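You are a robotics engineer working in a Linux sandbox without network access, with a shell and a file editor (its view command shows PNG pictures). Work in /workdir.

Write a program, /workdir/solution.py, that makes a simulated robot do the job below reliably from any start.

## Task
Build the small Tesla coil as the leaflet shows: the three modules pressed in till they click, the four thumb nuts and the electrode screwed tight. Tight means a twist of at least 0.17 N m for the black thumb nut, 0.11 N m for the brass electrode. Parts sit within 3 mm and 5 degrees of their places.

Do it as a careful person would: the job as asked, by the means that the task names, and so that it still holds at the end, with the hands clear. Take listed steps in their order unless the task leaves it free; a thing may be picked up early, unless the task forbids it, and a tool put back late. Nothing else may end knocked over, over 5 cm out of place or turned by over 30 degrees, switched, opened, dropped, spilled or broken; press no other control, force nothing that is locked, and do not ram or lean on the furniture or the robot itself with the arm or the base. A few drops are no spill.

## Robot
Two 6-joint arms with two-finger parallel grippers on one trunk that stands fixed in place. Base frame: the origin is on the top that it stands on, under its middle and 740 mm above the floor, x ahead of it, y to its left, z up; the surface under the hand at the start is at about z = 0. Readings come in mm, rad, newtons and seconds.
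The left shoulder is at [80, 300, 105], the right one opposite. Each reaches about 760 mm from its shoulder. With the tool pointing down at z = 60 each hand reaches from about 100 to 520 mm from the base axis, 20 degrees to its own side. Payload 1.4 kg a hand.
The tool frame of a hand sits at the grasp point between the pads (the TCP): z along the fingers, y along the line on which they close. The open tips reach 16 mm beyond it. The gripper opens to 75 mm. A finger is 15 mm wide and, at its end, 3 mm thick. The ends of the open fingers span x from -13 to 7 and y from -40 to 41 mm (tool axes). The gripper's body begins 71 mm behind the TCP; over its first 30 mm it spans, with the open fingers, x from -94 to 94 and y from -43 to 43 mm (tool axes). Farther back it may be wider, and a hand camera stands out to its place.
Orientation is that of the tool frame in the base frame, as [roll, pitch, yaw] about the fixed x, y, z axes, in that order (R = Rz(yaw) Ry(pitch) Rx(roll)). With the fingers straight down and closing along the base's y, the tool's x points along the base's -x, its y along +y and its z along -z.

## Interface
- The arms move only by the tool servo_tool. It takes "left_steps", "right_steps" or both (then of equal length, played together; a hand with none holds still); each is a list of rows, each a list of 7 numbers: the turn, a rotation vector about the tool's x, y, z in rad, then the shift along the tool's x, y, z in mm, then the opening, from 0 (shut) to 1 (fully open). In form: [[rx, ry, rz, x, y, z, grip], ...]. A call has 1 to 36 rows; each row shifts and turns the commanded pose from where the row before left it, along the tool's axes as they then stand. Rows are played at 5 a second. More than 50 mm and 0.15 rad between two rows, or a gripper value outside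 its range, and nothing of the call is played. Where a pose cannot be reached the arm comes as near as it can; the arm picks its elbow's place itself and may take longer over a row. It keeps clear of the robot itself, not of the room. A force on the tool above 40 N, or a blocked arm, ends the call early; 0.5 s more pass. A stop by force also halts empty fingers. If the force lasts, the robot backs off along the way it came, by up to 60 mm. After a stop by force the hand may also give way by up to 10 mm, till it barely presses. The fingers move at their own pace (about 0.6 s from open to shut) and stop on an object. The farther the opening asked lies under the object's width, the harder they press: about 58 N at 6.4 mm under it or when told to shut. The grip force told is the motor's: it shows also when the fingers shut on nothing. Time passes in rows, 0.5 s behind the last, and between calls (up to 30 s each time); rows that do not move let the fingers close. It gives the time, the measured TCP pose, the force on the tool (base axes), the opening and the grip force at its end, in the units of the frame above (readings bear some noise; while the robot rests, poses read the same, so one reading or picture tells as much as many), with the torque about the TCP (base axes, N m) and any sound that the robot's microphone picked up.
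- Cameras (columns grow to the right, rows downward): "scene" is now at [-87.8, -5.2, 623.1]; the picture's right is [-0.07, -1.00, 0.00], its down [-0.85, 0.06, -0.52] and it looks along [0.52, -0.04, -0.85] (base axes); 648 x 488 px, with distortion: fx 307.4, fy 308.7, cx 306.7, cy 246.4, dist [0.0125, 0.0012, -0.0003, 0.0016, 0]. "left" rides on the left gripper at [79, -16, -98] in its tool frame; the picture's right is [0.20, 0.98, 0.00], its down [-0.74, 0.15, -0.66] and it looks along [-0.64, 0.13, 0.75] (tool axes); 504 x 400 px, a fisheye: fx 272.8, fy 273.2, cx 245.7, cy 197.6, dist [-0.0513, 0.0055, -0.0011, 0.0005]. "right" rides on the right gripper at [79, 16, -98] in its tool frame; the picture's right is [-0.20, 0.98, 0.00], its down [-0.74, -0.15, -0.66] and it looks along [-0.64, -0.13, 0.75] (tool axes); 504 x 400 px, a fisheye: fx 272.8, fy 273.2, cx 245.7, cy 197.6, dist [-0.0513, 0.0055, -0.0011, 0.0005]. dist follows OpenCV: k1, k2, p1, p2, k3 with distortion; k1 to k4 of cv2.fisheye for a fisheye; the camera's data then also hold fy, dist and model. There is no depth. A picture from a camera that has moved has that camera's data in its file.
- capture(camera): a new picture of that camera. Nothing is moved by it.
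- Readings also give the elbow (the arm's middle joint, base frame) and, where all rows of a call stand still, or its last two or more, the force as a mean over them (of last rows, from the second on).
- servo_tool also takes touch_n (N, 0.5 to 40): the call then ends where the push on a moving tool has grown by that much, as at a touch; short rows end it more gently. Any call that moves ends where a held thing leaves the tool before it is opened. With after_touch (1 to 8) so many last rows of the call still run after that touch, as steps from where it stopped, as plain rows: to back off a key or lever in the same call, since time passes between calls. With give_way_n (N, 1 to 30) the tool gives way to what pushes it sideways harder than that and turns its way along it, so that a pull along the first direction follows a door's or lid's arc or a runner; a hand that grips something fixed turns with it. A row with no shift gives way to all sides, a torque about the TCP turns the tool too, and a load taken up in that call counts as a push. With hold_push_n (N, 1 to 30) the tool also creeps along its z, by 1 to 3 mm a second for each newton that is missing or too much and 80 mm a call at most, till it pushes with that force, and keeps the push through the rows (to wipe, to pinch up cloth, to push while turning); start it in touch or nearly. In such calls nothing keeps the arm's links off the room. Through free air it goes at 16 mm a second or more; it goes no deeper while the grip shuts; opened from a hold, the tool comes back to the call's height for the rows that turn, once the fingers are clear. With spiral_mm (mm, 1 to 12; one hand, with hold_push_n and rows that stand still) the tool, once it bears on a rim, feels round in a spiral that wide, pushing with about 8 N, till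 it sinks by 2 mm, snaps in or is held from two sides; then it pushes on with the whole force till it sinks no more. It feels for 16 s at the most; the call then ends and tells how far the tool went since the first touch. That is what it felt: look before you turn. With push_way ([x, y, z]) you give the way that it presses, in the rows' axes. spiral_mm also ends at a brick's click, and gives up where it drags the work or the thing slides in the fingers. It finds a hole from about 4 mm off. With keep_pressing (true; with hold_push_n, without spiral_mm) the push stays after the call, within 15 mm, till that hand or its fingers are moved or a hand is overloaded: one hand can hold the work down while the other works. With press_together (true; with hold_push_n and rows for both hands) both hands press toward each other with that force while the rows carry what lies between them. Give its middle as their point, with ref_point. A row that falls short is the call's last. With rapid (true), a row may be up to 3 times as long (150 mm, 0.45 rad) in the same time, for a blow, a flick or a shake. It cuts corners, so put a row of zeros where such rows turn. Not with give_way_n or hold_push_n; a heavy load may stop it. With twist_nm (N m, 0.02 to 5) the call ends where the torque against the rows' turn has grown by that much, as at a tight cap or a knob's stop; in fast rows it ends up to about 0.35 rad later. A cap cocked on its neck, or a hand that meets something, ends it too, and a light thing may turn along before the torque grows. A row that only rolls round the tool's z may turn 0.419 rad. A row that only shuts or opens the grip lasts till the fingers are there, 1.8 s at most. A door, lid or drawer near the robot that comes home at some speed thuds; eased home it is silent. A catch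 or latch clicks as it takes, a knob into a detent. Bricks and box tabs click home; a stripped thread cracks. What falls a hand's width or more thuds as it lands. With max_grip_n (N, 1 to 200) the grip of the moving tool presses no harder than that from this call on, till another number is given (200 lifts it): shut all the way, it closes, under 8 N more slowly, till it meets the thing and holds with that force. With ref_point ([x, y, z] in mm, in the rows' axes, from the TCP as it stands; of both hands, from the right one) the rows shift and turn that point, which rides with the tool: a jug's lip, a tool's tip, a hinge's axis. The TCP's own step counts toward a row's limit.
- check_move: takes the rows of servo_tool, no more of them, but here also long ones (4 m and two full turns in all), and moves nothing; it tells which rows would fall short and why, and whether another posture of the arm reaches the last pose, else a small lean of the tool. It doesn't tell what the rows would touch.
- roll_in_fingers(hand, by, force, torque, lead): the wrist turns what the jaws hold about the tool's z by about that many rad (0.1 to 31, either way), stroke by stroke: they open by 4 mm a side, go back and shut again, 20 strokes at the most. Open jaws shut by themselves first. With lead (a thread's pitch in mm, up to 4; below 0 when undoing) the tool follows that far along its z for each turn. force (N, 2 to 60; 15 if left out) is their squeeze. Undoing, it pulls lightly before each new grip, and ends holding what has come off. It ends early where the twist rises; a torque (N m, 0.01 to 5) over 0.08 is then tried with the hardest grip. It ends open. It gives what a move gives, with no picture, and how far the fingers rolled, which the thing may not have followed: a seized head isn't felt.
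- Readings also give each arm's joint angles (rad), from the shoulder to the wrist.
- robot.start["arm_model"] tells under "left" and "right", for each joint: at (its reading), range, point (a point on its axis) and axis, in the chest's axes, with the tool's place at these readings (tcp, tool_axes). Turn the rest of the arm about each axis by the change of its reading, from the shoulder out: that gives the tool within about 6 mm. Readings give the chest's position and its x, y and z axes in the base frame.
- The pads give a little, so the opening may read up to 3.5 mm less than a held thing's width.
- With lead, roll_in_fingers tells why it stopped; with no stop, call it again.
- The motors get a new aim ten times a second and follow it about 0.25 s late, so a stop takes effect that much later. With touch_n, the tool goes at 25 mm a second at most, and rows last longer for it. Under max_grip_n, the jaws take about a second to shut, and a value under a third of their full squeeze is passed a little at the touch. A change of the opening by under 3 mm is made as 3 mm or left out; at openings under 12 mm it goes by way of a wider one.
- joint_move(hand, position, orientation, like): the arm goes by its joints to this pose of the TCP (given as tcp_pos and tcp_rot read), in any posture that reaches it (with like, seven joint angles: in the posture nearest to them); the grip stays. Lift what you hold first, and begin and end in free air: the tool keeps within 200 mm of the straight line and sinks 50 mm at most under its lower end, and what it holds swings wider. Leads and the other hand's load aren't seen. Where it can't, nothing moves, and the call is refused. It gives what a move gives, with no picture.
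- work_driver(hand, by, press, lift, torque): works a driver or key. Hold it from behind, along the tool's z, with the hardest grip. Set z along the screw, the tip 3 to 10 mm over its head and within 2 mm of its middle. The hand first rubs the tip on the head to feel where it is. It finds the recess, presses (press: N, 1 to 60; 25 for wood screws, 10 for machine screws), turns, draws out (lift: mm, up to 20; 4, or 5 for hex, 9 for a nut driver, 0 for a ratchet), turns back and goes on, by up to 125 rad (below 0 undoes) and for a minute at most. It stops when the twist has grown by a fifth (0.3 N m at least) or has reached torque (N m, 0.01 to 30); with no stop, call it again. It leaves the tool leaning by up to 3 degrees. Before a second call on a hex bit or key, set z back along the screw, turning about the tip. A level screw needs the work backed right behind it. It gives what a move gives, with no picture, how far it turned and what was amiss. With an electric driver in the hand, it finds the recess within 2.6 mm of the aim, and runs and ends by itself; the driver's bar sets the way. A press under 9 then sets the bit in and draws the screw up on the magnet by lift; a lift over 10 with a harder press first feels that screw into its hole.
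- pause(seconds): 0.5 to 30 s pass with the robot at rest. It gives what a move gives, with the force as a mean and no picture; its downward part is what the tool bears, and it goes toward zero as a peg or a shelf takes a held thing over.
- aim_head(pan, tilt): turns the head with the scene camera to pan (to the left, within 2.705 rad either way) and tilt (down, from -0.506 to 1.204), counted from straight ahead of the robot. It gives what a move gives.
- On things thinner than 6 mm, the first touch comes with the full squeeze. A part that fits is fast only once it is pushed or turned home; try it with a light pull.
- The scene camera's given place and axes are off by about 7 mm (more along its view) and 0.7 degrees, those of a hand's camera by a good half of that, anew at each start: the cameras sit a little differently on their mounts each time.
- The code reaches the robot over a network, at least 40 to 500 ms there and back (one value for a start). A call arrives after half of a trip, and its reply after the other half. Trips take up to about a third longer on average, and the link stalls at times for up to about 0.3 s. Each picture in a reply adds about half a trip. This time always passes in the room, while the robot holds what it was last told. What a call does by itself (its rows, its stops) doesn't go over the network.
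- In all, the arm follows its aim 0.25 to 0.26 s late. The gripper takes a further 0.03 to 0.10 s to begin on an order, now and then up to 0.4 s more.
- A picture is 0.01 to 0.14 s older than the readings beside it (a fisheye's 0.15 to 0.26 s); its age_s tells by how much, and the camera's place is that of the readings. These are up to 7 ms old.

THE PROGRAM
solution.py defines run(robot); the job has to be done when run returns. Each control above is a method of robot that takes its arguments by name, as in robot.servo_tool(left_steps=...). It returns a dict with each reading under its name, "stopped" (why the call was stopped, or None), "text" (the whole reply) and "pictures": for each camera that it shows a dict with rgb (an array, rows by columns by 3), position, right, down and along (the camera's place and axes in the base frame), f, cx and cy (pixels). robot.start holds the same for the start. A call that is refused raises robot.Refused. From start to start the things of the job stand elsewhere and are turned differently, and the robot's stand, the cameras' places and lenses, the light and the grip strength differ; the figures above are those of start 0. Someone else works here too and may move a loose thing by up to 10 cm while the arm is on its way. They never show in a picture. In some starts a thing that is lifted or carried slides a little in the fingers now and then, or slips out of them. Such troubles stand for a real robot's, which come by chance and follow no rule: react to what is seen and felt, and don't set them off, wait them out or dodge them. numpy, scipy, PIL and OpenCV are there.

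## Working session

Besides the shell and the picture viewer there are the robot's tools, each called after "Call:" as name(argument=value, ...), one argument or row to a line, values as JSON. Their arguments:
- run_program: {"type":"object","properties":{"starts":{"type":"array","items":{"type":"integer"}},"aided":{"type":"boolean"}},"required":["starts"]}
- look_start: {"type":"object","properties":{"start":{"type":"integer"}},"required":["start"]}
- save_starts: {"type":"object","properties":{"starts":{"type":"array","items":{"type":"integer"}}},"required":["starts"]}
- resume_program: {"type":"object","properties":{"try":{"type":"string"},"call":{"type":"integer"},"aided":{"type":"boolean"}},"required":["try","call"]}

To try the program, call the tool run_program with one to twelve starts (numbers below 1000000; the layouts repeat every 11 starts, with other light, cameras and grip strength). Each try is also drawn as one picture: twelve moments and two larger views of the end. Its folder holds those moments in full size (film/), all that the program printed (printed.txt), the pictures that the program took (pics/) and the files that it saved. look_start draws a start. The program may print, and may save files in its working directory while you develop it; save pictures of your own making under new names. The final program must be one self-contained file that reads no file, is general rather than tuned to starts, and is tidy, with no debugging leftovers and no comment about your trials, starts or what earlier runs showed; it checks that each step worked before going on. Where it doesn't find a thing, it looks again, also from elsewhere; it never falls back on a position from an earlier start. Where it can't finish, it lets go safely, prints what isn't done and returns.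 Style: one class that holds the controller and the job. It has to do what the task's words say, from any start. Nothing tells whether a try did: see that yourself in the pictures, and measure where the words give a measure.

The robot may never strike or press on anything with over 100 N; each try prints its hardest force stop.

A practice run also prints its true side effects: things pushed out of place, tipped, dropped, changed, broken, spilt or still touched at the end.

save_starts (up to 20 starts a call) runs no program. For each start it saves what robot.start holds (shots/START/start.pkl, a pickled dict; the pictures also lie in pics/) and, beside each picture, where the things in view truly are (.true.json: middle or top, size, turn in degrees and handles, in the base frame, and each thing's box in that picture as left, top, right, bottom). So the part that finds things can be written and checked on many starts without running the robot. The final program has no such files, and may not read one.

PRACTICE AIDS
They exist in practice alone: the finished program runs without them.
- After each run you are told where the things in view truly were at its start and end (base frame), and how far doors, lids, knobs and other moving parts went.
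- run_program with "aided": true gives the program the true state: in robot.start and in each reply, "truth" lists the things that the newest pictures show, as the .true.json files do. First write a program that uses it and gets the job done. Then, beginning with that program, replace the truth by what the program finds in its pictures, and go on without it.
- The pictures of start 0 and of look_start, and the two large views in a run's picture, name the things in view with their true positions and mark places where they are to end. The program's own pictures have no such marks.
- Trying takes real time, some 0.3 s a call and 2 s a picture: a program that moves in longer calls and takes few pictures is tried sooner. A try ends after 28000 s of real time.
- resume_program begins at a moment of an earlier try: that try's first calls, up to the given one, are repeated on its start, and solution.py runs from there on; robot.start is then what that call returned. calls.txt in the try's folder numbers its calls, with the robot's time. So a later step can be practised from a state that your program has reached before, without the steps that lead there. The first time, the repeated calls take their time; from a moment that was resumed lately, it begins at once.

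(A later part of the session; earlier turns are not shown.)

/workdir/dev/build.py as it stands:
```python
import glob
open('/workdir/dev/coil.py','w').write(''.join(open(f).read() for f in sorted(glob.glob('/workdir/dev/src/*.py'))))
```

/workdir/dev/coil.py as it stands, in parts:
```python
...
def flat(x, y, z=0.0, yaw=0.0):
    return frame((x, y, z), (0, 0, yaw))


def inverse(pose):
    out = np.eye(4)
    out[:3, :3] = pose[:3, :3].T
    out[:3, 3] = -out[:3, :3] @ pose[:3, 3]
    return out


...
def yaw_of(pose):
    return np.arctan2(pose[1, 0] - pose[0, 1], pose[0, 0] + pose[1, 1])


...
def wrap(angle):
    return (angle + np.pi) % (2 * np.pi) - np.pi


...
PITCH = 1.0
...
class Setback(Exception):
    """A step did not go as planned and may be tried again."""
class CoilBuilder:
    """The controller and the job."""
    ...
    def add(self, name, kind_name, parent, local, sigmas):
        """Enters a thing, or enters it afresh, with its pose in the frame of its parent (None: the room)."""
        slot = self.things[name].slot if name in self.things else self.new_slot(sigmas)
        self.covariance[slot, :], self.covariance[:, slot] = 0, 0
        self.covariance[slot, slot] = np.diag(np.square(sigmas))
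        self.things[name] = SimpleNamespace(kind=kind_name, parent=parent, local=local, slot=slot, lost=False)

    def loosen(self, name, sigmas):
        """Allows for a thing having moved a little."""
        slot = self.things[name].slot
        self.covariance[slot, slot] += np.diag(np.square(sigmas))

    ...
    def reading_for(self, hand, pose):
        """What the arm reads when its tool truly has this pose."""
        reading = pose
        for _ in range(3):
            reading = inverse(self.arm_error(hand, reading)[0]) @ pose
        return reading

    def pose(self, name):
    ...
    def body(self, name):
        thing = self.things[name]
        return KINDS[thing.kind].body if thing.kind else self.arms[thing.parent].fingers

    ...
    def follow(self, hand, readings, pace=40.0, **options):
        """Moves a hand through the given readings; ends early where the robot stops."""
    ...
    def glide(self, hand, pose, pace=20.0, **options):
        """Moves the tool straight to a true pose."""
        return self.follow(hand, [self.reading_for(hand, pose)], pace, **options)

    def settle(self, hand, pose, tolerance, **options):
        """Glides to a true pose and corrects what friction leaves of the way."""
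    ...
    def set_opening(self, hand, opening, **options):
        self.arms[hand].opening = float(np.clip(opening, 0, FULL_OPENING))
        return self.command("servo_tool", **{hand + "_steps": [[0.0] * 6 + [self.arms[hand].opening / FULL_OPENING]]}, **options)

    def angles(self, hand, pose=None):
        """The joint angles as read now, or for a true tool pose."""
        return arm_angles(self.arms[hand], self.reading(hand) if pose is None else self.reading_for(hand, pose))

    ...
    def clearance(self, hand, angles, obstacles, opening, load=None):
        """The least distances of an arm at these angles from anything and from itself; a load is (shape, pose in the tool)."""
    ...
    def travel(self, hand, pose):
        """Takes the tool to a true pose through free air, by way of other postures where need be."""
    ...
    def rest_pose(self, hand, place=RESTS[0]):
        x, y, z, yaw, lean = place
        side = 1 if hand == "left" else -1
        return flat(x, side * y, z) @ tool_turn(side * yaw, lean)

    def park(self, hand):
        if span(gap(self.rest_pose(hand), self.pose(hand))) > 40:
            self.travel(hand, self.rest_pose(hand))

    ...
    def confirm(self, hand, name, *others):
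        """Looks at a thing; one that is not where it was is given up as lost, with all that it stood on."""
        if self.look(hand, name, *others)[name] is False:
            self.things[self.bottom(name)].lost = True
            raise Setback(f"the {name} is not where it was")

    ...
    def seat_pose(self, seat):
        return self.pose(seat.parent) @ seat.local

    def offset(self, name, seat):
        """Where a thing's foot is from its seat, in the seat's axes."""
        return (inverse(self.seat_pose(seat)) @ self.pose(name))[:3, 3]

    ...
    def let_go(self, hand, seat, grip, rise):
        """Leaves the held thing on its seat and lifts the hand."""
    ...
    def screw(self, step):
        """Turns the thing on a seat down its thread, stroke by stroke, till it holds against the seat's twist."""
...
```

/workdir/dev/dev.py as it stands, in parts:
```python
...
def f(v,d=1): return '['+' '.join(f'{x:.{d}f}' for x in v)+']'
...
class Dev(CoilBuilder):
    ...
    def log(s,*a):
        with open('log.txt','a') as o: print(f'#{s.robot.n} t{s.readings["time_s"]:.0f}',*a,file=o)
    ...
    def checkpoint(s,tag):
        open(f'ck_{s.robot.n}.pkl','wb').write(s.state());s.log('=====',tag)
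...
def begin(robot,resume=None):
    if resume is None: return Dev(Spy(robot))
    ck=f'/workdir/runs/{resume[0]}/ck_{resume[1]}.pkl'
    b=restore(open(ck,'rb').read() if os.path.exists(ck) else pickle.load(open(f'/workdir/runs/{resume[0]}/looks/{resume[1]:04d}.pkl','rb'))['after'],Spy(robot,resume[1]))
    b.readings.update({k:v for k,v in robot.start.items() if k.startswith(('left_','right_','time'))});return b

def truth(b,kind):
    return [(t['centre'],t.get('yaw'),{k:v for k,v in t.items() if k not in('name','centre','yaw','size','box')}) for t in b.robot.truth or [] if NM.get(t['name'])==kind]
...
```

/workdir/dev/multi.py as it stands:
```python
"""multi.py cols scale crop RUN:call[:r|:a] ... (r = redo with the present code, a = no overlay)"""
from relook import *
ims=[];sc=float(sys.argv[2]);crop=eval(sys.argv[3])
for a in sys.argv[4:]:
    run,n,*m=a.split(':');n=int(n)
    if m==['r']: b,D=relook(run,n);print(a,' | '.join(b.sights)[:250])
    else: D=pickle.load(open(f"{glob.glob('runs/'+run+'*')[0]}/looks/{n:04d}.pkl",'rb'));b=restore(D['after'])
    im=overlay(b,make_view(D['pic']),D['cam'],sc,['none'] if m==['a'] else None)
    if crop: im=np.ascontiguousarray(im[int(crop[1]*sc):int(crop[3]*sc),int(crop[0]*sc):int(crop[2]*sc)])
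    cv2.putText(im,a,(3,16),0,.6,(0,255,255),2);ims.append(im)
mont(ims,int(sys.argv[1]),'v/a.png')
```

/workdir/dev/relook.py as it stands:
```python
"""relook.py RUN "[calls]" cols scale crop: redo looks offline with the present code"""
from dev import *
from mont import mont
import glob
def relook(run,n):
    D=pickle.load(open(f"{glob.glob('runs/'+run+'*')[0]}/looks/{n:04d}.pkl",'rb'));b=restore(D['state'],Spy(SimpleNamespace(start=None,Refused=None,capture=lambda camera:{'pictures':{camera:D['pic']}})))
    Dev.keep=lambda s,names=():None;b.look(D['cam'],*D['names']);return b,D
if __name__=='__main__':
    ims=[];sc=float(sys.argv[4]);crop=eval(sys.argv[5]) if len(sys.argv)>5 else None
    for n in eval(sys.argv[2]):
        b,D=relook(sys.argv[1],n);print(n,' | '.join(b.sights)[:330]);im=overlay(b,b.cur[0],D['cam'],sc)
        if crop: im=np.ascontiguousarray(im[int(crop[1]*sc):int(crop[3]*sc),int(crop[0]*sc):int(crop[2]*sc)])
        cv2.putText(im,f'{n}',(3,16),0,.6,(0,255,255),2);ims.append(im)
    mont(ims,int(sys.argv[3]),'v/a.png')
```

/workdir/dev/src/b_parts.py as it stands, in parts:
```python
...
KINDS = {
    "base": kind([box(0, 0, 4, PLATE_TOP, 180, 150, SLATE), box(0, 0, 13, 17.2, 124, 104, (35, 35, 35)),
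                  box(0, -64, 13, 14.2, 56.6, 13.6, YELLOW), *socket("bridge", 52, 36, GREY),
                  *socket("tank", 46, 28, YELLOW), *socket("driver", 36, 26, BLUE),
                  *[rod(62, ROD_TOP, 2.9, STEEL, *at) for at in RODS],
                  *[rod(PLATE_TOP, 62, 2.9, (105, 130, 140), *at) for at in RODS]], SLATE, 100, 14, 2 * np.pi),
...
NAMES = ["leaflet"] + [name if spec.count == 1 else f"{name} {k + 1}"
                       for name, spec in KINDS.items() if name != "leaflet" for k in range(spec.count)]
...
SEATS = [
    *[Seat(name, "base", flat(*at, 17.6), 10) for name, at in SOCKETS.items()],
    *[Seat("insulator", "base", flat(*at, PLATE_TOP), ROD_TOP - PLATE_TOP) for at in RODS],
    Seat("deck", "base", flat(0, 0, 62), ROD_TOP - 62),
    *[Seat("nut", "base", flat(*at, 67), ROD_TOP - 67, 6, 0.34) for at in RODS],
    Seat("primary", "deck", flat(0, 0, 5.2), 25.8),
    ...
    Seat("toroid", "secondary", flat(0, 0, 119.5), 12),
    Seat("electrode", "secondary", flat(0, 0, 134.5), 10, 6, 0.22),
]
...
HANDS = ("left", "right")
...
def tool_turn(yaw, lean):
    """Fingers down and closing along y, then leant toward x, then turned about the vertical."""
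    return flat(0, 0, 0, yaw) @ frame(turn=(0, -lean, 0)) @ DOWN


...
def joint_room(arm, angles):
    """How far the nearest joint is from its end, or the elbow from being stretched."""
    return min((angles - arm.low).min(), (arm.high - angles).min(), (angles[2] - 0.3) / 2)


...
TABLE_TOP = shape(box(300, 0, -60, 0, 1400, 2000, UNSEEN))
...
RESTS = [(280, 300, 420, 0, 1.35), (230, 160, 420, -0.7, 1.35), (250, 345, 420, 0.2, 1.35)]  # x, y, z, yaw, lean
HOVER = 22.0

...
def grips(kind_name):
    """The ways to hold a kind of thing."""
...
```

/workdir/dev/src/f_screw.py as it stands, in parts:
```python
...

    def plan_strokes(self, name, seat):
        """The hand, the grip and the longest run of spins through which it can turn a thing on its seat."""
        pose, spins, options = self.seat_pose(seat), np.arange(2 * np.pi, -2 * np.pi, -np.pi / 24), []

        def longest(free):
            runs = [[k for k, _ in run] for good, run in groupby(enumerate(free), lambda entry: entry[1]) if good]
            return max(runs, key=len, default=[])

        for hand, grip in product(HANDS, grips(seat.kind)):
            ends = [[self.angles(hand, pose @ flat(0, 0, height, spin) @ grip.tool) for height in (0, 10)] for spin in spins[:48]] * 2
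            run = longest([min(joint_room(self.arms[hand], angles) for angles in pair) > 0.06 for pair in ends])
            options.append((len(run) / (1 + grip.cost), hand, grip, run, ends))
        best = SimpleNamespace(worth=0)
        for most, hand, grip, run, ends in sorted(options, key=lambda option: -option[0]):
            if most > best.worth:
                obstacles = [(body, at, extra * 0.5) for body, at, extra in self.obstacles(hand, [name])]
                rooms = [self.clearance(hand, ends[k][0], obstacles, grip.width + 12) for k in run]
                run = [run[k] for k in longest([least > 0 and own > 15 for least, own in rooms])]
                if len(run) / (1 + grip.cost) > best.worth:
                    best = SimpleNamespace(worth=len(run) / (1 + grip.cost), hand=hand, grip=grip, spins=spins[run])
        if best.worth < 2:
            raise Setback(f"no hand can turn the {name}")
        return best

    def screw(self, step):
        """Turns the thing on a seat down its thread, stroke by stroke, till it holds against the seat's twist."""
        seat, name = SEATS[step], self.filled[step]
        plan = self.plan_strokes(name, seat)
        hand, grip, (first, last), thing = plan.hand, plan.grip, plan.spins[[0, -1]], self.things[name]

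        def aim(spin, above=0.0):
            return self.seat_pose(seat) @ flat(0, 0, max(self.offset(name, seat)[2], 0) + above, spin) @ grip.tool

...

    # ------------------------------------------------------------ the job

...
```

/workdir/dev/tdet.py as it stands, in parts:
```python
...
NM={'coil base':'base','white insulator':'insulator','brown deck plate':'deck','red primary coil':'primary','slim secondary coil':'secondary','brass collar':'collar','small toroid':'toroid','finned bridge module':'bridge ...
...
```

Call:
resume_program(
  try="020_start1",
  call=209,
  aided=true,
)

```text
start 1: the program ran to its end; ended at 495 s after 39 calls; force stops 0; side effects: coil electrode is still touched; picture: runs/023_start1/film.png
truly, at the start (base frame, mm): coil base middle [253.0, -181.0, 41.0], turned -91.0 degrees; white insulator middle [257.0, 40.0, 34.0], turned -85.0 degrees; white insulator middle [307.0, 44.0, 34.0], turned -85.0 degrees; white insulator middle [357.0, 49.0, 34.0], turned -85.0 degrees; white insulator middle [407.0, 54.0, 34.0], turned -85.0 degrees; brown deck plate middle [260.0, -390.0, 16.0], turned -90.0 degrees; red primary coil middle [304.0, -563.0, 17.0], turned -62.0 degrees; slim secondary coil middle [420.0, -213.0, 72.0], turned -111.0 degrees; brass collar middle [139.0, -490.0, 6.0], turned -106.0 degrees; small toroid middle [465.0, -326.0, 14.0], turned -53.0 degrees; finned bridge module middle [101.0, -78.0, 17.0], turned -71.0 degrees; yellow tank capacitor middle [260.0, -41.0, 17.0], turned -108.0 degrees; blue driver module middle [312.0, -24.0, 13.0], turned -78.0 degrees; black thumb nut middle [376.0, 184.0, 7.0], turned 172.0 degrees; black thumb nut middle [374.0, 111.0,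 7.0], turned -162.0 degrees; black thumb nut middle [331.0, 161.0, 7.0], turned -175.0 degrees
truly, at the end (base frame, mm): coil base middle [253.0, -181.0, 41.0], turned -91.0 degrees; white insulator middle [192.0, -254.0, 38.0], turned -120.0 degrees; white insulator middle [196.0, -105.0, 38.0], turned -73.0 degrees; brown deck plate middle [253.0, -180.0, 78.0], turned -91.0 degrees; red primary coil middle [253.0, -180.0, 84.0], turned 13.0 degrees; slim secondary coil middle [254.0, -180.0, 145.0], turned -95.0 degrees; small toroid middle [254.0, -179.0, 206.0], turned -20.0 degrees; black thumb nut middle [376.0, 184.0, 7.0], turned 172.0 degrees; black thumb nut middle [374.0, 111.0, 7.0], turned -162.0 degrees; black thumb nut middle [331.0, 161.0, 7.0], turned -175.0 degrees; black thumb nut middle [160.0, 73.0, 7.0], turned -147.0 degrees; brass electrode middle [255.0, -180.0, 233.0], turned -141.0 degrees; insulator rack middle [332.0, 47.0, 11.0], turned -85.0 degrees; coil leaflet middle [575.0, 10.0, 133.0], turned -90.0 degrees
242 lined est [-0.2 -0.7 12.7] F [0.6 1.3 0.9] [([253.0, -180.0, 241.0], -144.0, 1), ([253.0, -179.0, 206.0], -22.0, 0), ([252.0, -180.0, 145.0], -96.0, 0)] {'tilt': 1, 'foot_top_z': [219.0, 263.0]}
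244 press est [0.1 -0.1 4.1] F [1.2 0.7 3.7] [([253.0, -179.0, 233.0], -144.0, 0), ([252.0, -179.0, 206.0], -21.0, 0), ([253.0, -180.0, 145.0], -96.0, 0)] {'tilt': 0, 'foot_top_z': [210.0, 255.0]}
246 press est [0.5 -0.0 4.0] F [-0.5 -0.5 2.1] [([253.0, -179.0, 233.0], -144.0, 0), ([253.0, -179.0, 206.0], -21.0, 0), ([253.0, -180.0, 145.0], -96.0, 0)] {'tilt': 0, 'foot_top_z': [210.0, 255.0]}
248 spiral est [3.7 -0.1 1.2] F [0.0 -1.4 8.6] [([255.0, -180.0, 233.0], -141.0, 1), ([254.0, -179.0, 206.0], -20.0, 1), ([254.0, -180.0, 145.0], -95.0, 1)] {'tilt': 1, 'foot_top_z': [210.0, 255.0]}
```

```bash
cd /workdir; sed -i 's/flat(0, 0, 134.5), 10, 6, 0.22/flat(0, 0, 134.5), 10, 4, 0.22/' dev/src/b_parts.py; python3 dev/build.py; grep -E "PLAN|LOWER" runs/023_start1/log.txt; cat > solution.py <<'E'
import sys; sys.path.insert(0,'/workdir/dev')
from dev import *
def run(robot):
    b=begin(robot,('023_start1',246));h='right'
    seat=SEATS[16]
    b.let_go(h,seat,grips('electrode')[0],50);b.filled[16]='electrode';b.checkpoint('on')
    look=b.look;c=[0]
    def lk(*a):
        r=look(*a);c[0]+=1
        print(b.robot.n,'est',f(b.offset('electrode',seat)),[(x[0],x[1],x[2]['tilt']) for k in('electrode','toroid','secondary') for x in truth(b,k)])
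        if c[0]>11: raise KeyError
        return r
    b.look=lk
    try: b.screw(16)
    except KeyError: pass
    b.look(h)
E
```

```text
#209 t422 PLAN toroid ('right', '2.5', 'lean', 28, 'w', 28, '[-15 4 115 31 -6 64]', '[12 -37 98 90 -7 61]') 1.3s
#224 t449 LOWER toroid [0.4 0.7 13.9] -> [6.9 0.7 3.3] tilt [0.2 -1.6 -0.0] True
#227 t452 PLAN electrode ('right', '2.2', 'lean', 30, 'w', 18, '[-32 10 105 33 -3 -1]', '[33 -24 85 86 -1 2]') 0.4s
```

Call:
resume_program(
  try="023_start1",
  call=246,
  aided=true,
)

```text
start 1: the program crashed; ended at 485 s after 5 calls; force stops 0; side effects: none; picture: runs/024_start1/film.png
truly, at the start (base frame, mm): coil base middle [253.0, -181.0, 41.0], turned -91.0 degrees; white insulator middle [257.0, 40.0, 34.0], turned -85.0 degrees; white insulator middle [307.0, 44.0, 34.0], turned -85.0 degrees; white insulator middle [357.0, 49.0, 34.0], turned -85.0 degrees; white insulator middle [407.0, 54.0, 34.0], turned -85.0 degrees; brown deck plate middle [260.0, -390.0, 16.0], turned -90.0 degrees; red primary coil middle [304.0, -563.0, 17.0], turned -62.0 degrees; slim secondary coil middle [420.0, -213.0, 72.0], turned -111.0 degrees; brass collar middle [139.0, -490.0, 6.0], turned -106.0 degrees; small toroid middle [465.0, -326.0, 14.0], turned -53.0 degrees; finned bridge module middle [101.0, -78.0, 17.0], turned -71.0 degrees; yellow tank capacitor middle [260.0, -41.0, 17.0], turned -108.0 degrees; blue driver module middle [312.0, -24.0, 13.0], turned -78.0 degrees; black thumb nut middle [376.0, 184.0, 7.0], turned 172.0 degrees; black thumb nut middle [374.0, 111.0, 7.0], turned -162.0 degrees; black thumb nut middle [331.0, 161.0, 7.0], turned -175.0 degrees
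truly, at the end (base frame, mm): coil base middle [253.0, -181.0, 41.0], turned -91.0 degrees; white insulator middle [192.0, -254.0, 38.0], turned -120.0 degrees; white insulator middle [196.0, -105.0, 38.0], turned -73.0 degrees; brown deck plate middle [253.0, -180.0, 78.0], turned -91.0 degrees; red primary coil middle [253.0, -180.0, 84.0], turned 13.0 degrees; slim secondary coil middle [253.0, -181.0, 145.0], turned -96.0 degrees; small toroid middle [252.0, -180.0, 206.0], turned -21.0 degrees; black thumb nut middle [376.0, 184.0, 7.0], turned 172.0 degrees; black thumb nut middle [374.0, 111.0, 7.0], turned -162.0 degrees; black thumb nut middle [331.0, 161.0, 7.0], turned -175.0 degrees; black thumb nut middle [160.0, 73.0, 7.0], turned -147.0 degrees; brass electrode middle [253.0, -181.0, 232.0], turned -144.0 degrees; insulator rack middle [332.0, 47.0, 11.0], turned -85.0 degrees; coil leaflet middle [575.0, 10.0, 133.0], turned -90.0 degrees
Traceback (most recent call last):
  File "solution.py", line 14, in run
    try: b.screw(16)
         ~~~~~~~^^^^
  File "/workdir/dev/coil.py", line 1462, in screw
    self.confirm(hand, name)
    ~~~~~~~~~~~~^^^^^^^^^^^^
  File "/workdir/dev/coil.py", line 1194, in confirm
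    if self.look(hand, name, *others)[name] is False:
       ~~~~~~~~~^^^^^^^^^^^^^^^^^^^^^
  File "solution.py", line 9, in lk
    r=look(*a);c[0]+=1
  File "/workdir/dev/dev.py", line 51, in look
    r=super().look(camera,*names,**k);s.keep(names);return r
  File "/workdir/dev/coil.py", line 1000, in look
    view = self.capture(camera)
  File "/workdir/dev/dev.py", line 35, in capture
    v=super().capture(camera);s.cur=(v,camera);s.sights=[];s.before=s.state()
                                                                    ~~~~~~~^^
  File "/workdir/dev/dev.py", line 41, in state
    return pickle.dumps(d)
           ~~~~~~~~~~~~^^^
AttributeError: Can't get local object 'run.<locals>.lk'
```

```bash
cd /workdir; cut -c1-250 runs/024_start1/log.txt; cat > solution.py <<'E'
import sys; sys.path.insert(0,'/workdir/dev')
from dev import *
def run(robot):
    b=begin(robot,('024_start1',249));h='right'
    seat=SEATS[16];b.filled[16]='electrode'
    look=Dev.look;c=[0]
    def lk(*a):
        r=look(*a);c[0]+=1
        print(b.robot.n,'est',f(b.offset('electrode',seat)),[(x[0],x[1],x[2]['tilt']) for k in('electrode','toroid','secondary') for x in truth(b,k)])
        if c[0]>11: raise KeyError
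        return r
    Dev.look=lk
    try: b.screw(16);b.look(h)
    except KeyError: pass
E
```

```text
#247 t479 servo r 1  d [-0.1 -0.1 -0.9][-0.1 0.1 -0.1] miss [-0.1 -0.1 -0.9] F [0 -0 1] M [0.01 0.06 -0.01] w 31.6 g 0.0 
#248 t480 servo r 3  d [1.0 1.1 48.7][0.1 -0.2 0.2] miss [1.0 1.7 -0.6] F [-1 -2 -4] M [0.03 -0.03 0.04] w 31.6 g 0.1 
#249 t480 LOOK right rig m0.91 n141 s0.5 [-0.0 0.0 -0.0][-0.0 0.0 -0.0] | ele m0.47 n113 s0.6 [0.2 -0.3 -0.3][0.1 0.0 0.0] | tor m0.39 n99 s1.4 [-0.7 0.0 -0.2][0.0 0.0 0.0] | dec m0.72 n37 s0.7 [0.2 0.2 0.0]
#249 t480 ===== on
#249 t480 STROKES electrode right lean 30 [45 -37]
#250 t485 servo r 10  d [5.2 -3.0 -1.5][-0.8 -5.6 37.6] miss [2.5 1.3 5.2] F [-0 0 2] M [0.01 -0.03 -0.06] w 31.6 g 0.1 
```

Call:
resume_program(
  try="024_start1",
  call=249,
  aided=true,
)

```text
start 1: the program ran to its end; ended at 556 s after 57 calls; force stops 0; side effects: none; picture: runs/025_start1/film.png
truly, at the start (base frame, mm): coil base middle [253.0, -181.0, 41.0], turned -91.0 degrees; white insulator middle [257.0, 40.0, 34.0], turned -85.0 degrees; white insulator middle [307.0, 44.0, 34.0], turned -85.0 degrees; white insulator middle [357.0, 49.0, 34.0], turned -85.0 degrees; white insulator middle [407.0, 54.0, 34.0], turned -85.0 degrees; brown deck plate middle [260.0, -390.0, 16.0], turned -90.0 degrees; red primary coil middle [304.0, -563.0, 17.0], turned -62.0 degrees; slim secondary coil middle [420.0, -213.0, 72.0], turned -111.0 degrees; brass collar middle [139.0, -490.0, 6.0], turned -106.0 degrees; small toroid middle [465.0, -326.0, 14.0], turned -53.0 degrees; finned bridge module middle [101.0, -78.0, 17.0], turned -71.0 degrees; yellow tank capacitor middle [260.0, -41.0, 17.0], turned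 -108.0 degrees; blue driver module middle [312.0, -24.0, 13.0], turned -78.0 degrees; black thumb nut middle [376.0, 184.0, 7.0], turned 172.0 degrees; black thumb nut middle [374.0, 111.0, 7.0], turned -162.0 degrees; black thumb nut middle [331.0, 161.0, 7.0], turned -175.0 degrees
truly, at the end (base frame, mm): coil base middle [253.0, -181.0, 41.0], turned -91.0 degrees; white insulator middle [192.0, -254.0, 38.0], turned -120.0 degrees; white insulator middle [196.0, -105.0, 38.0], turned -73.0 degrees; brown deck plate middle [253.0, -180.0, 78.0], turned -91.0 degrees; red primary coil middle [253.0, -180.0, 84.0], turned 13.0 degrees; slim secondary coil middle [252.0, -180.0, 145.0], turned -127.0 degrees; small toroid middle [252.0, -179.0, 206.0], turned -57.0 degrees; black thumb nut middle [376.0, 184.0, 7.0], turned 172.0 degrees; black thumb nut middle [374.0, 111.0, 7.0], turned -162.0 degrees; black thumb nut middle [331.0, 161.0, 7.0], turned -175.0 degrees; black thumb nut middle [160.0, 73.0, 7.0], turned -147.0 degrees; brass electrode middle [252.0, -180.0, 231.0], turned 119.0 degrees; insulator rack middle [332.0, 47.0, 11.0], turned -85.0 degrees; coil leaflet middle [575.0, 10.0, 133.0], turned -90.0 degrees
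251 est [0.0 -0.2 4.1] [([253.0, -181.0, 232.0], -144.0, 0), ([252.0, -180.0, 206.0], -21.0, 0), ([253.0, -181.0, 145.0], -96.0, 0)]
254 est [-0.0 -0.2 4.1] [([253.0, -181.0, 232.0], -144.0, 0), ([252.0, -180.0, 206.0], -21.0, 0), ([253.0, -181.0, 145.0], -96.0, 0)]
259 est [-0.1 -0.1 4.1] [([252.0, -180.0, 232.0], 134.0, 0), ([253.0, -179.0, 206.0], -101.0, 0), ([252.0, -180.0, 145.0], -175.0, 0)]
265 est [-0.2 0.0 4.1] [([252.0, -180.0, 232.0], 52.0, 0), ([253.0, -181.0, 206.0], -179.0, 0), ([252.0, -180.0, 145.0], 108.0, 0)]
270 est [-0.2 0.1 4.2] [([252.0, -180.0, 232.0], -30.0, 0), ([252.0, -181.0, 206.0], 100.0, 0), ([252.0, -180.0, 145.0], 27.0, 0)]
275 est [-0.1 0.1 4.2] [([252.0, -180.0, 232.0], -112.0, 0), ([252.0, -180.0, 206.0], 64.0, 0), ([252.0, -180.0, 145.0], -7.0, 0)]
280 est [-0.1 0.1 4.0] [([253.0, -180.0, 232.0], 167.0, 0), ([252.0, -180.0, 206.0], 62.0, 0), ([253.0, -180.0, 145.0], -9.0, 0)]
285 est [-0.1 0.0 3.8] [([253.0, -180.0, 232.0], 85.0, 0), ([252.0, -180.0, 206.0], 57.0, 0), ([253.0, -180.0, 145.0], -14.0, 0)]
290 est [-0.1 0.1 3.5] [([252.0, -180.0, 232.0], 4.0, 0), ([252.0, -180.0, 206.0], -21.0, 0), ([252.0, -180.0, 145.0], -91.0, 0)]
295 est [-0.1 0.0 3.2] [([252.0, -180.0, 232.0], -78.0, 0), ([252.0, -179.0, 206.0], -44.0, 0), ([252.0, -180.0, 145.0], -113.0, 0)]
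301 est [-0.1 0.1 2.9] [([252.0, -180.0, 231.0], -160.0, 0), ([252.0, -179.0, 206.0], -48.0, 0), ([252.0, -180.0, 145.0], -117.0, 0)]
306 est [-0.1 0.0 2.7] [([252.0, -180.0, 231.0], 119.0, 0), ([252.0, -179.0, 206.0], -57.0, 0), ([252.0, -180.0, 145.0], -127.0, 0)]
```

```bash
cd /workdir
cat dev/tplan.py; cut -c1-200 runs/025_start1/log.txt | sed -n 1,16p
```

```text
from dev import *
import glob
for s in eval(sys.argv[1]):
    D=pickle.load(open(f'runs/004_start{s}/log.pkl','rb'));L=D['shots']
    b=CoilBuilder(SimpleNamespace(start=D['start']))
    for q in (L[1],L[0],L[3],L[2]):
        b.readings.update(q['r']);b.search_missing(make_view(q['pic']),'scene')
        if not b.missing(): break
    for h in HANDS:
        p=b.rest_pose(h);b.readings[h+'_tcp_pos']=p[:3,3];b.readings[h+'_tcp_rot']=Rotation.from_matrix(p[:3,:3]).as_euler('xyz')
    if s==0: print(np.degrees(b.angles('left')),np.degrees(b.angles('left',b.rest_pose('left',(230,300,300,0,.78)))))
    o=[];t=time.time();d=lambda p:f"{p.hand[0]}{np.degrees(np.arccos(-p.grip.tool[2,2])):.0f}/{p.cost:.1f}" if p else 'NONE'
    for seat in SEATS:
        ps=[(b.plan(n,b.pose(n),b.seat_pose(seat),seat.entry),n) for n in b.parts(seat.kind) if b.things[n].parent in (None,'rack')]
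        if not ps: o.append(seat.kind+'?');continue
        ok=[p for p in ps if p[0]];p,n=min(ok,key=lambda p:p[0].cost) if ok else ps[0]
        if p: o.append(f"{n[:3]} {d(p)}")
        else:
            c,pl,p=b.stopover(n,seat);o.append(f"{n[:3]} VIA {d(p)} {c:.1f}")
        b.add(n,seat.kind,seat.parent,seat.local,np.zeros(6))
    print(s,f'{time.time()-t:.0f}s',', '.join(o),flush=True)
#249 t480 STROKES electrode right lean 30 [45 -37]
#250 t484 servo r 10  d [4.2 -2.2 -2.1][-0.9 -5.3 37.5] miss [1.9 1.6 4.8] F [1 0 2] M [0.00 0.00 -0.03] w 31.6 g 0.1 
#251 t484 LOOK right rig m0.76 n141 s0.5 [-0.0 -0.0 -0.0][-0.0 -0.0 -0.0] | ele m0.46 n111 s0.6 [-0.1 -0.1 -0.3][0.0 0.1 0.0] | tor m0.39 n105 s0.8 [0.1 0.3 -0.2][-0.1 0.0 0.0] | dec m0.59 n40 s0.5 [0
#252 t488 servo r 4 {'touch_n': 15} d [-3.9 -2.7 -44.4][-1.7 3.0 7.1] miss [-1.9 -1.9 1.9] F [1 0 2] M [-0.04 0.04 -0.01] w 31.6 g 0.1 
#253 t488 servo r 1 {'touch_n': 15} d [2.4 2.0 -2.5][0.5 -0.7 0.0] miss [0.5 0.2 -0.7] F [-2 -0 -4] M [-0.03 0.02 0.00] w 31.6 g 0.0 
#254 t488 LOOK right rig m0.61 n141 s0.4 [-0.0 -0.0 -0.0][-0.0 0.0 -0.0] | ele m0.35 n110 s0.8 [-0.2 0.2 0.4][0.0 -0.0 -0.0] | tor m0.37 n116 s1.5 [0.0 0.6 -0.0][-0.1 0.1 0.0] | dec m0.75 n85 s1.3 [0.
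#255 t491 servo r 1 {'max_grip_n': 25} d [-0.7 0.5 -0.4][0.0 -0.1 -0.1] miss [-0.7 0.5 -0.4] F [2 1 0] M [0.00 0.02 0.00] w 17.1 g 24.0 
#256 t492 servo r 5 {'rapid': True, 'twist_nm': 0.132} d [-5.8 6.3 -2.0][0.0 5.9 -82.2] miss [0.1 0.9 0.2] F [-0 -2 -0] M [0.04 -0.04 0.00] w 17.1 g 24.3 
#257 t493 servo r 1  d [0.6 -0.7 0.5][-0.0 -0.0 -0.3] miss [0.6 -0.7 0.5] F [-0 -0 -2] M [0.03 -0.03 0.02] w 31.9 g 0.0 
#258 t495 servo r 4 {'rapid': True} d [6.4 -6.4 2.6][-0.4 -5.9 81.9] miss [1.0 -0.4 -0.0] F [-2 0 -4] M [-0.01 -0.07 -0.02] w 31.9 g 0.1 
#259 t495 LOOK right rig m0.66 n138 s0.3 [-0.0 -0.0 -0.0][-0.0 -0.0 -0.0] | ele m0.35 n110 s1.7 [-0.6 0.6 0.8][0.0 -0.0 -0.0] | tor m0.31 n117 s1.5 [0.4 0.7 -0.2][-0.1 -0.0 -0.0] | dec m0.76 n87 s1.7 
#260 t496 servo r 1  d [-1.4 1.9 0.3][0.1 0.1 0.3] miss [-0.2 0.4 -0.2] F [1 0 -0] M [0.06 -0.03 0.03] w 31.9 g 0.0 
#261 t498 servo r 1 {'max_grip_n': 25} d [-0.1 0.2 -0.3][-0.1 0.3 0.0] miss [-0.1 0.2 -0.3] F [-1 0 0] M [0.06 -0.05 0.01] w 17.1 g 23.2 
#262 t500 servo r 5 {'rapid': True, 'twist_nm': 0.132} d [-6.1 4.4 -2.6][0.2 5.5 -82.1] miss [-0.7 0.0 0.4] F [-1 -2 -0] M [0.05 0.06 0.11] w 17.1 g 23.1 
#263 t501 servo r 1  d [0.0 0.5 0.6][0.2 0.1 -0.1] miss [0.0 0.5 0.6] F [-1 -2 -3] M [0.04 -0.02 0.05] w 31.9 g 0.0 
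#264 t503 servo r 4 {'rapid': True} d [8.1 -7.0 1.1][-0.5 -5.6 81.8] miss [1.5 -0.7 -1.0] F [-2 1 -3] M [0.01 -0.05 -0.05] w 31.9 g 0.1 
```

```bash
cd /workdir; python3 - <<'E'
p='dev/src/f_screw.py';s=open(p).read()
s=s.replace('''    def plan_strokes(self, name, seat):''','''    def plan_steadying(self, hand, name):
        """The tool's pose in the secondary's frame from which a hand holds it under the toroid."""
        obstacles, best = self.obstacles(hand, [name]) + [(TABLE_TOP, np.eye(4), 0)], (np.inf, None)
        for yaw, height, lean in product(np.arange(0, 6.28, np.pi / 18), (42, 50, 58), np.radians((76, 83, 90, 97))):
            tool = flat(0, 0, height) @ tool_turn(yaw, lean) @ flat(0, 0, -9)
            ends = [self.angles(hand, self.pose(name) @ tool @ flat(0, 0, -back)) for back in (0, STAND_OFF / 2, STAND_OFF)]
            room = min(joint_room(self.arms[hand], angles) for angles in ends)
            cost = 0.1 / room + 0.3 * abs(ends[0][4])
            if room > 0.04 and cost < best[0]:
                least, own = np.min([self.clearance(hand, angles, obstacles, 60) for angles in ends], axis=0)
                cost += 10 / least + max(20 - own, 0) / 5 if least > 1 else np.inf
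                best = min(best, (cost, tool), key=lambda option: option[0])
        if best[1] is None:
            raise Setback(f"the {hand} hand cannot hold the {name}")
        return best[1]

    def steady(self, hand, name):
        """Holds the secondary from the side, for it would turn with the electrode."""
        tool = self.plan_steadying(hand, name)
        self.arms[hand].opening = 60.0
        self.travel(hand, self.pose(name) @ tool @ flat(0, 0, -STAND_OFF))
        for back, tolerance in ((STAND_OFF - 15, 2.5), (0, 1.8), (0, 1.2)):
            self.confirm(hand, name)
            self.settle(hand, self.pose(name) @ tool @ flat(0, 0, -back), tolerance, touch_n=15)
        self.set_opening(hand, 0, max_grip_n=30)
        if abs(self.readings[hand + "_width"] - KINDS[name].widths[0]) > 4:
            raise Setback(f"the fingers missed the {name}")
        self.loosen(name, (0.5, 0.5, 0.3, 0.02, 0.02, 0))

    def back_away(self, hand):
        self.set_opening(hand, 60)
        self.glide(hand, self.pose(hand) @ flat(0, 0, -STAND_OFF))

    def plan_strokes(self, name, seat, hands):''').replace("for hand, grip in product(HANDS, grips(seat.kind)):\n            ends","for hand, grip in product(hands, grips(seat.kind)):\n            ends")
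open(p,'w').write(s)
p='dev/src/b_parts.py';s=open(p).read()
s=s.replace("HOVER = 22.0","HOVER, STAND_OFF = 22.0, 55.0")
open(p,'w').write(s)
E
python3 dev/build.py
cat > dev/layouts.py <<'E'
"""Builders with the true layouts entered."""
from dev import *
def layout(s):
    D=pickle.load(open(f'/workdir/runs/004_start{s}/log.pkl','rb'));L=D['shots']
    b=CoilBuilder(SimpleNamespace(start=D['start']))
    T={(NM[t['name']],*t['centre'][:2]):t['yaw'] for x in L for t in x['r']['truth']};cnt={}
    for (k,x,y),yaw in T.items():
        if k=='insulator': continue
        cnt[k]=cnt.get(k,0)+1;n=k if KINDS[k].count==1 else f'{k} {cnt[k]}'
        if n in NAMES: b.add(n,k,None,flat(x,y,0,np.radians(yaw)),np.zeros(6))
    for h in HANDS: put(b,h,b.rest_pose(h))
    return b
def put(b,h,p): b.readings[h+'_tcp_pos']=p[:3,3];b.readings[h+'_tcp_rot']=Rotation.from_matrix(p[:3,:3]).as_euler('xyz')
E
cat > dev/tscrew.py <<'E'
from layouts import *
for s in eval(sys.argv[1]):
    b=layout(s);o=[];t=time.time();cnt={}
    for seat in SEATS:
        cnt[seat.kind]=cnt.get(seat.kind,0)+1;n=seat.kind if KINDS[seat.kind].count==1 else f'{seat.kind} {cnt[seat.kind]}'
        b.add(n,seat.kind,seat.parent,seat.local,np.zeros(6))
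        if seat.twist:
            d=lambda p:f"{p.hand[0]}{np.degrees(np.arccos(-p.grip.tool[2,2])):.0f}/{np.degrees(p.spins[0]-p.spins[-1]):.0f}"
            try:
                p=b.plan_strokes(n,seat,HANDS);o.append(d(p))
                if n=='electrode':
                    h=HANDS[p.hand=='left'];put(b,p.hand,b.seat_pose(seat)@flat(0,0,40,p.spins.mean())@p.grip.tool);t1=time.time()
                    tool=b.plan_steadying(h,'secondary');P=b.pose('secondary')@tool;A=b.angles(h,P)
                    o+=[f"hold {tool[2,3]:.0f} lean {np.degrees(np.arccos(-tool[2,2])):.0f} {f(np.degrees(A),0)} {f(b.clearance(h,A,b.obstacles(h,['secondary']),60))} {time.time()-t1:.1f}s"];put(b,h,P)
                    o.append(d(b.plan_strokes(n,seat,[p.hand])))
            except Setback as e: o.append(str(e))
    print(s,f(b.pose('base')[:2,3],0),f'{time.time()-t:.0f}s',', '.join(o),flush=True)
E
(python3 dev/tscrew.py "range(0,11,2)" & python3 dev/tscrew.py "range(1,11,2)"; wait)
```

```text
0 [231 28] 8s r0/232, l0/232, r0/240, l0/240, l40/105, hold 43 lean 83 [82 -10 143 -33 46 7] [7.0 60.0] 1.7s, l40/105
1 [253 -181] 9s r0/240, r0/240, r12/52, r0/247, r40/82, hold 43 lean 83 [-58 19 112 -32 33 5] [5.2 60.0] 2.0s, r40/82
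2 [299 -69] 8s r0/232, r10/202, r0/240, l0/232, r40/105, hold 50 lean 90 [-76 12 128 -51 -53 -0] [10.8 60.0] 1.8s, r30/82
3 [309 -176] 8s r0/165, r0/240, r0/247, r0/240, r30/90, hold 43 lean 83 [-79 30 92 -17 -62 -13] [7.0 60.0] 2.0s, r30/45
4 [278 -162] 8s r20/210, r0/232, r0/247, r0/240, r30/82, hold 43 lean 83 [-83 28 94 -12 -69 -18] [7.0 60.0] 1.8s, r30/60
5 [268 -83] 8s r10/225, l0/232, r0/247, l0/240, r30/90, hold 43 lean 83 [-49 3 132 -37 32 4] [5.2 60.0] 1.8s, r30/90
6 [272 -192] 9s r0/240, r0/232, r12/210, r0/240, r40/90, hold 43 lean 83 [-56 22 107 -31 34 5] [5.2 60.0] 2.1s, r40/90
7 [267 125] 8s l0/232, l0/232, l0/240, l0/247, l40/105, hold 43 lean 83 [56 9 126 -37 -24 -3] [5.2 60.0] 1.9s, l40/105
9 [231 26] 8s r0/232, l0/240, l0/232, l0/247, l40/112, hold 43 lean 83 [83 -9 142 -32 49 8] [7.0 60.0] 1.7s, l40/105
8 [242 -162] 9s r0/240, r0/240, r12/45, r0/240, r40/90, hold 43 lean 83 [-56 16 115 -32 40 6] [5.2 60.0] 1.9s, r40/90
10 [287 -67] 8s r0/232, l0/232, r0/240, l0/240, r40/105, hold 43 lean 83 [-79 10 120 -25 -63 -14] [7.0 60.0] 1.7s, r30/60<sys>:0: UserWarning: Gimbal lock detected. Setting third angle to zero since it is not possible to uniquely determine all angles.
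```

```bash
cd /workdir; python3 - <<'E'
p='dev/src/f_screw.py';s=open(p).read()
a=s.index('    def screw(self, step):');b=s.index('    # ------------------------------------------------------------ the job')
s=s[:a]+'''    def over_thread(self, name, seat, grip, spin, above=0.0):
        """The tool's pose that grips a thing on its thread, spun about that."""
        return self.seat_pose(seat) @ flat(0, 0, max(self.offset(name, seat)[2], 0) + above, spin) @ grip.tool

    def turn_tight(self, name, seat, plan):
        """Turns a thing down its thread, stroke by stroke, till it holds against the seat's twist."""
        hand, grip, (first, last), thing = plan.hand, plan.grip, plan.spins[[0, -1]], self.things[name]

        def spin_now():
            spin = yaw_of(inverse(self.seat_pose(seat)) @ self.pose(hand) @ inverse(grip.tool))
            return (first + last) / 2 + wrap(spin - (first + last) / 2)

        def sweep(spin, stride, **options):
            spins = np.linspace(spin_now(), spin, int(abs(spin - spin_now()) / stride) + 2)[1:]
            poses = [self.over_thread(name, seat, grip, spin) for spin in spins]
            return self.follow(hand, [self.reading_for(hand, pose) for pose in poses], 140.0, rapid=True, **options)

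        turned, snug = 0.0, self.offset(name, seat)[2] < 1
        while turned < 2 * np.pi * (seat.thread + 3) / PITCH:
            if spin_now() - last < (min(0.7, first - last - 0.2) if snug else 0.3 * (first - last)):
                sweep(first, 0.4)
            self.loosen(name, (0.1, 0.1, 0.3, 0, 0, 0))
            self.look(hand, name)
            self.settle(hand, self.over_thread(name, seat, grip, spin_now()), 1.8)
            self.set_opening(hand, 0, max_grip_n=200 if snug else 35)
            if abs(self.readings[hand + "_width"] - grip.width + 1.5) > 4:
                raise Setback(f"the fingers missed the {name}")
            start = spin_now()
            if snug:
                reply = sweep(max(start - 0.7, last), 0.03, twist_nm=seat.twist)
            else:
                reply = sweep(last, 0.3, twist_nm=0.15 + 0.15 * seat.twist)
            turned += start - spin_now()
            thing.local[2, 3] = max(thing.local[2, 3] - (start - spin_now()) * PITCH / (2 * np.pi), seat.local[2, 3])
            self.set_opening(hand, grip.width + 14)
            stiff = "torque" in (reply["stopped"] or "")
            if snug and stiff and reply[hand + "_moment"][2] > 0.75 * seat.twist and self.offset(name, seat)[2] < 2:
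                return self.glide(hand, self.over_thread(name, seat, grip, spin_now(), plan.rise))
            snug = stiff
        raise Setback(f"the {name} does not get tight")

    def screw(self, step):
        """Screws the thing on the seat of a step tight."""
        seat, name = SEATS[step], self.filled[step]
        plan = self.plan_strokes(name, seat, HANDS)
        hand, other, loose_parent = plan.hand, HANDS[plan.hand == "left"], seat.parent == "secondary"
        self.park(other)
        self.arms[hand].opening = plan.grip.width + 14
        if loose_parent:
            self.travel(hand, self.over_thread(name, seat, plan.grip, plan.spins.mean(), plan.rise))
            self.steady(other, seat.parent)
            plan = self.plan_strokes(name, seat, [hand])
        self.travel(hand, self.over_thread(name, seat, plan.grip, plan.spins[0], plan.rise))
        self.confirm(hand, name)
        self.settle(hand, self.over_thread(name, seat, plan.grip, plan.spins[0]), 1.8, touch_n=15)
        self.turn_tight(name, seat, plan)
        if loose_parent:
            self.back_away(other)

'''+s[b:]
s=s.replace('''hand=hand, grip=grip, spins=spins[run])''','''hand=hand, grip=grip, spins=spins[run], rise=rise)''')
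s=s.replace('''np.arange(2 * np.pi, -2 * np.pi, -np.pi / 24), []
''','''np.arange(2 * np.pi, -2 * np.pi, -np.pi / 24), []
        rise = self.body(name).high[2] - KINDS[seat.kind].tips + 8
''')
open(p,'w').write(s)
E
python3 dev/build.py; cat > solution.py <<'E'
import sys; sys.path.insert(0,'/workdir/dev')
from dev import *
def run(robot):
    b=begin(robot,('024_start1',249));h='right'
    seat=SEATS[16];b.filled[16]='electrode'
    look=Dev.look;c=[0]
    def lk(*a):
        r=look(*a);c[0]+=1
        b.log('TRUE est',f(b.offset('electrode',seat)),[(x[0],x[1],x[2]['tilt']) for k in('electrode','toroid','secondary') for x in truth(b,k)])
        return r
    Dev.look=lk
    b.screw(16);b.look(h)
E
```

```text
(no output)
```

Call:
resume_program(
  try="024_start1",
  call=249,
  aided=true,
)

```text
start 1: the program crashed; ended at 511 s after 11 calls; force stops 0; side effects: coil secondary is still touched; coil toroid is still touched; picture: runs/026_start1/film.png
truly, at the start (base frame, mm): coil base middle [253.0, -181.0, 41.0], turned -91.0 degrees; white insulator middle [257.0, 40.0, 34.0], turned -85.0 degrees; white insulator middle [307.0, 44.0, 34.0], turned -85.0 degrees; white insulator middle [357.0, 49.0, 34.0], turned -85.0 degrees; white insulator middle [407.0, 54.0, 34.0], turned -85.0 degrees; brown deck plate middle [260.0, -390.0, 16.0], turned -90.0 degrees; red primary coil middle [304.0, -563.0, 17.0], turned -62.0 degrees; slim secondary coil middle [420.0, -213.0, 72.0], turned -111.0 degrees; brass collar middle [139.0, -490.0, 6.0], turned -106.0 degrees; small toroid middle [465.0, -326.0, 14.0], turned -53.0 degrees; finned bridge module middle [101.0, -78.0, 17.0], turned -71.0 degrees; yellow tank capacitor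 middle [260.0, -41.0, 17.0], turned -108.0 degrees; blue driver module middle [312.0, -24.0, 13.0], turned -78.0 degrees; black thumb nut middle [376.0, 184.0, 7.0], turned 172.0 degrees; black thumb nut middle [374.0, 111.0, 7.0], turned -162.0 degrees; black thumb nut middle [331.0, 161.0, 7.0], turned -175.0 degrees
truly, at the end (base frame, mm): coil base middle [253.0, -181.0, 41.0], turned -91.0 degrees; white insulator middle [314.0, -108.0, 38.0], turned -79.0 degrees; white insulator middle [192.0, -254.0, 38.0], turned -120.0 degrees; white insulator middle [196.0, -105.0, 38.0], turned -73.0 degrees; brown deck plate middle [252.0, -180.0, 78.0], turned -91.0 degrees; red primary coil middle [253.0, -181.0, 84.0], turned 13.0 degrees; slim secondary coil middle [252.0, -182.0, 146.0], turned -95.0 degrees; small toroid middle [252.0, -185.0, 207.0], turned -19.0 degrees; finned bridge module middle [270.0, -147.0, 40.0], turned -91.0 degrees; yellow tank capacitor middle [268.0, -215.0, 35.0], turned -91.0 degrees; blue driver module middle [219.0, -180.0, 31.0], turned -91.0 degrees; black thumb nut middle [160.0, 73.0, 7.0], turned -147.0 degrees; brass electrode middle [252.0, -185.0, 233.0], turned -143.0 degrees; insulator rack middle [332.0, 47.0, 11.0], turned -85.0 degrees; coil leaflet middle [575.0, 10.0, 133.0], turned -90.0 degrees
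Traceback (most recent call last):
  File "solution.py", line 12, in run
    b.screw(16);b.look(h)
    ~~~~~~~^^^^
  File "/workdir/dev/coil.py", line 1527, in screw
    self.travel(hand, self.over_thread(name, seat, plan.grip, plan.spins[0], plan.rise))
    ~~~~~~~~~~~^^^^^^^^^^^^^^^^^^^^^^^^^^^^^^^^^^^^^^^^^^^^^^^^^^^^^^^^^^^^^^^^^^^^^^^^^
  File "/workdir/dev/coil.py", line 1124, in travel
    raise Setback(f"the {hand} hand did not get through")
coil.Setback: the right hand did not get through
```

```bash
cd /workdir; cut -c1-420 runs/026_start1/log.txt; python3 dev/multi.py 3 1.2 None 026:252 026:254 026:256 2>&1 | tail -1; ls runs/026_start1/looks runs/026_start1/film
```

```text
#249 t480 STROKES electrode right lean 30 [45 -37]
#250 t483 servo r 2  d [-1.6 -2.4 -8.9][-1.1 0.7 2.8] miss [-0.5 -1.2 0.4] F [1 1 3] M [-0.02 0.03 -0.04] w 31.6 g 0.1 
#251 t499 servo l 33  d [-33.7 -416.6 -287.7][-5.3 -4.9 -90.8] miss [0.3 0.9 0.8] F [-1 2 0] M [-0.05 0.00 -0.03] w 60.1 g 0.0 
#252 t499 LOOK left lef m0.85 n132 s0.9 [-0.4 -1.0 0.8][0.0 -0.0 -0.3] | sec m0.43 n136 s1.8 [13.4 2.8 -12.2][1.7 3.6 4.1] | dec m0.39 n105 s1.8 [0.1 -1.0 1.6][0.6 0.1 0.1] | bas!NO m0.05 n47 s0.1 [0.0 0.0 -0.0] | tor!NO m0.00 n39 s0.0 [-0.0 0.0 -0.0] | ins2!NO m0.00 n22 s0.0 [0.0 0.0 -0.0]
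#252 t499 TRUE est [0.0 -0.2 4.2] [([252.0, -180.0, 206.0], -21.0, 0), ([253.0, -181.0, 145.0], -96.0, 0)]
#253 t501 servo l 3 {'touch_n': 15} d [12.2 -15.1 -12.7][2.6 3.3 4.1] miss [0.3 0.7 -1.4] F [0 1 2] M [0.00 -0.01 -0.02] w 60.1 g 0.0 
#254 t501 LOOK left lef m0.86 n135 s0.3 [0.1 0.0 -0.0][0.0 -0.0 -0.0] | sec m0.58 n114 s1.9 [0.9 0.5 0.6][-0.1 0.1 -1.1] | dec m0.29 n182 s2.4 [-0.2 -0.9 0.7][-0.2 0.2 -1.3] | bas!NO m0.22 n67 s0.5 [0.1 -0.0 0.0] | ins2!NO m0.00 n41 s0.0 [0.0 0.0 -0.0] | tor!NO m0.00 n36 s0.0 [-0.0 -0.0 -0.0]
#254 t501 TRUE est [0.0 -0.2 4.3] [([252.0, -180.0, 206.0], -21.0, 0), ([253.0, -181.0, 145.0], -96.0, 0)]
#255 t504 servo l 3 {'touch_n': 15} d [3.2 -42.0 -3.1][-0.5 0.3 -2.1] miss [0.9 -1.1 -0.3] F [-2 2 1] M [0.04 -0.01 0.03] w 60.1 g 0.2 
#256 t504 LOOK left lef m0.56 n134 s0.2 [0.0 0.0 0.0][-0.0 -0.0 0.0] | sec m0.47 n130 s3.2 [1.0 1.4 2.0][-0.2 -0.1 -0.5] | dec!NO m0.21 n239 s4.1 [0.1 1.2 0.5][0.4 -0.0 -1.1] | bas!NO m0.05 n33 s0.1 [-0.0 0.0 -0.0] | ins4!NO m0.17 n23 s0.3 [0.0 0.0 0.2] | ins2!NO m0.00 n20 s0.0 [-0.0 0.0 -0.0]
#256 t504 TRUE est [0.0 -0.2 4.3] [([253.0, -181.0, 232.0], -144.0, 0), ([252.0, -180.0, 206.0], -21.0, 0), ([253.0, -181.0, 145.0], -96.0, 0)]
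#257 t506 servo l 1 {'touch_n': 15} d [0.3 1.1 2.3][-0.0 -0.0 -0.2] miss [0.3 -1.4 0.1] F [2 -3 -3] M [-0.02 0.00 0.00] w 60.1 g 0.2 
#258 t506 servo l 1 {'touch_n': 15} d [-0.4 1.9 -0.5][-0.2 0.2 -0.8] miss [-0.1 0.5 -0.4] F [2 -2 -0] M [0.05 0.02 0.06] w 60.1 g 0.1 
#259 t508 servo l 1 {'max_grip_n': 30} d [0.8 0.1 0.8][-0.1 -0.2 -0.0] miss [0.8 0.1 0.8] F [-2 3 0] M [-0.14 -0.03 0.05] w 36.6 g 30.1 
#259 t508 STROKES electrode right lean 30 [45 -37]
#260 t511 servo r 8  d [6.9 -2.0 14.9][0.4 -6.8 32.1] miss [2.6 -0.8 14.4] F [1 2 2] M [0.03 -0.05 -0.04] w 31.6 g 0.0 {' as far as the arm can': 'row 7 (row 7: joint 4 at its end (1 is at the shoulder); short by 3.0 mm and 0.052 rad)'}
runs/026_start1/film:
00_478s.png
01_478s.png
02_478s.png
03_504s.png
04_504s.png
05_504s.png
06_504s.png
07_504s.png
08_504s.png
09_511s.png
10_511s.png
11_511s.png

runs/026_start1/looks:
0252.pkl
0254.pkl
0256.pkl
```

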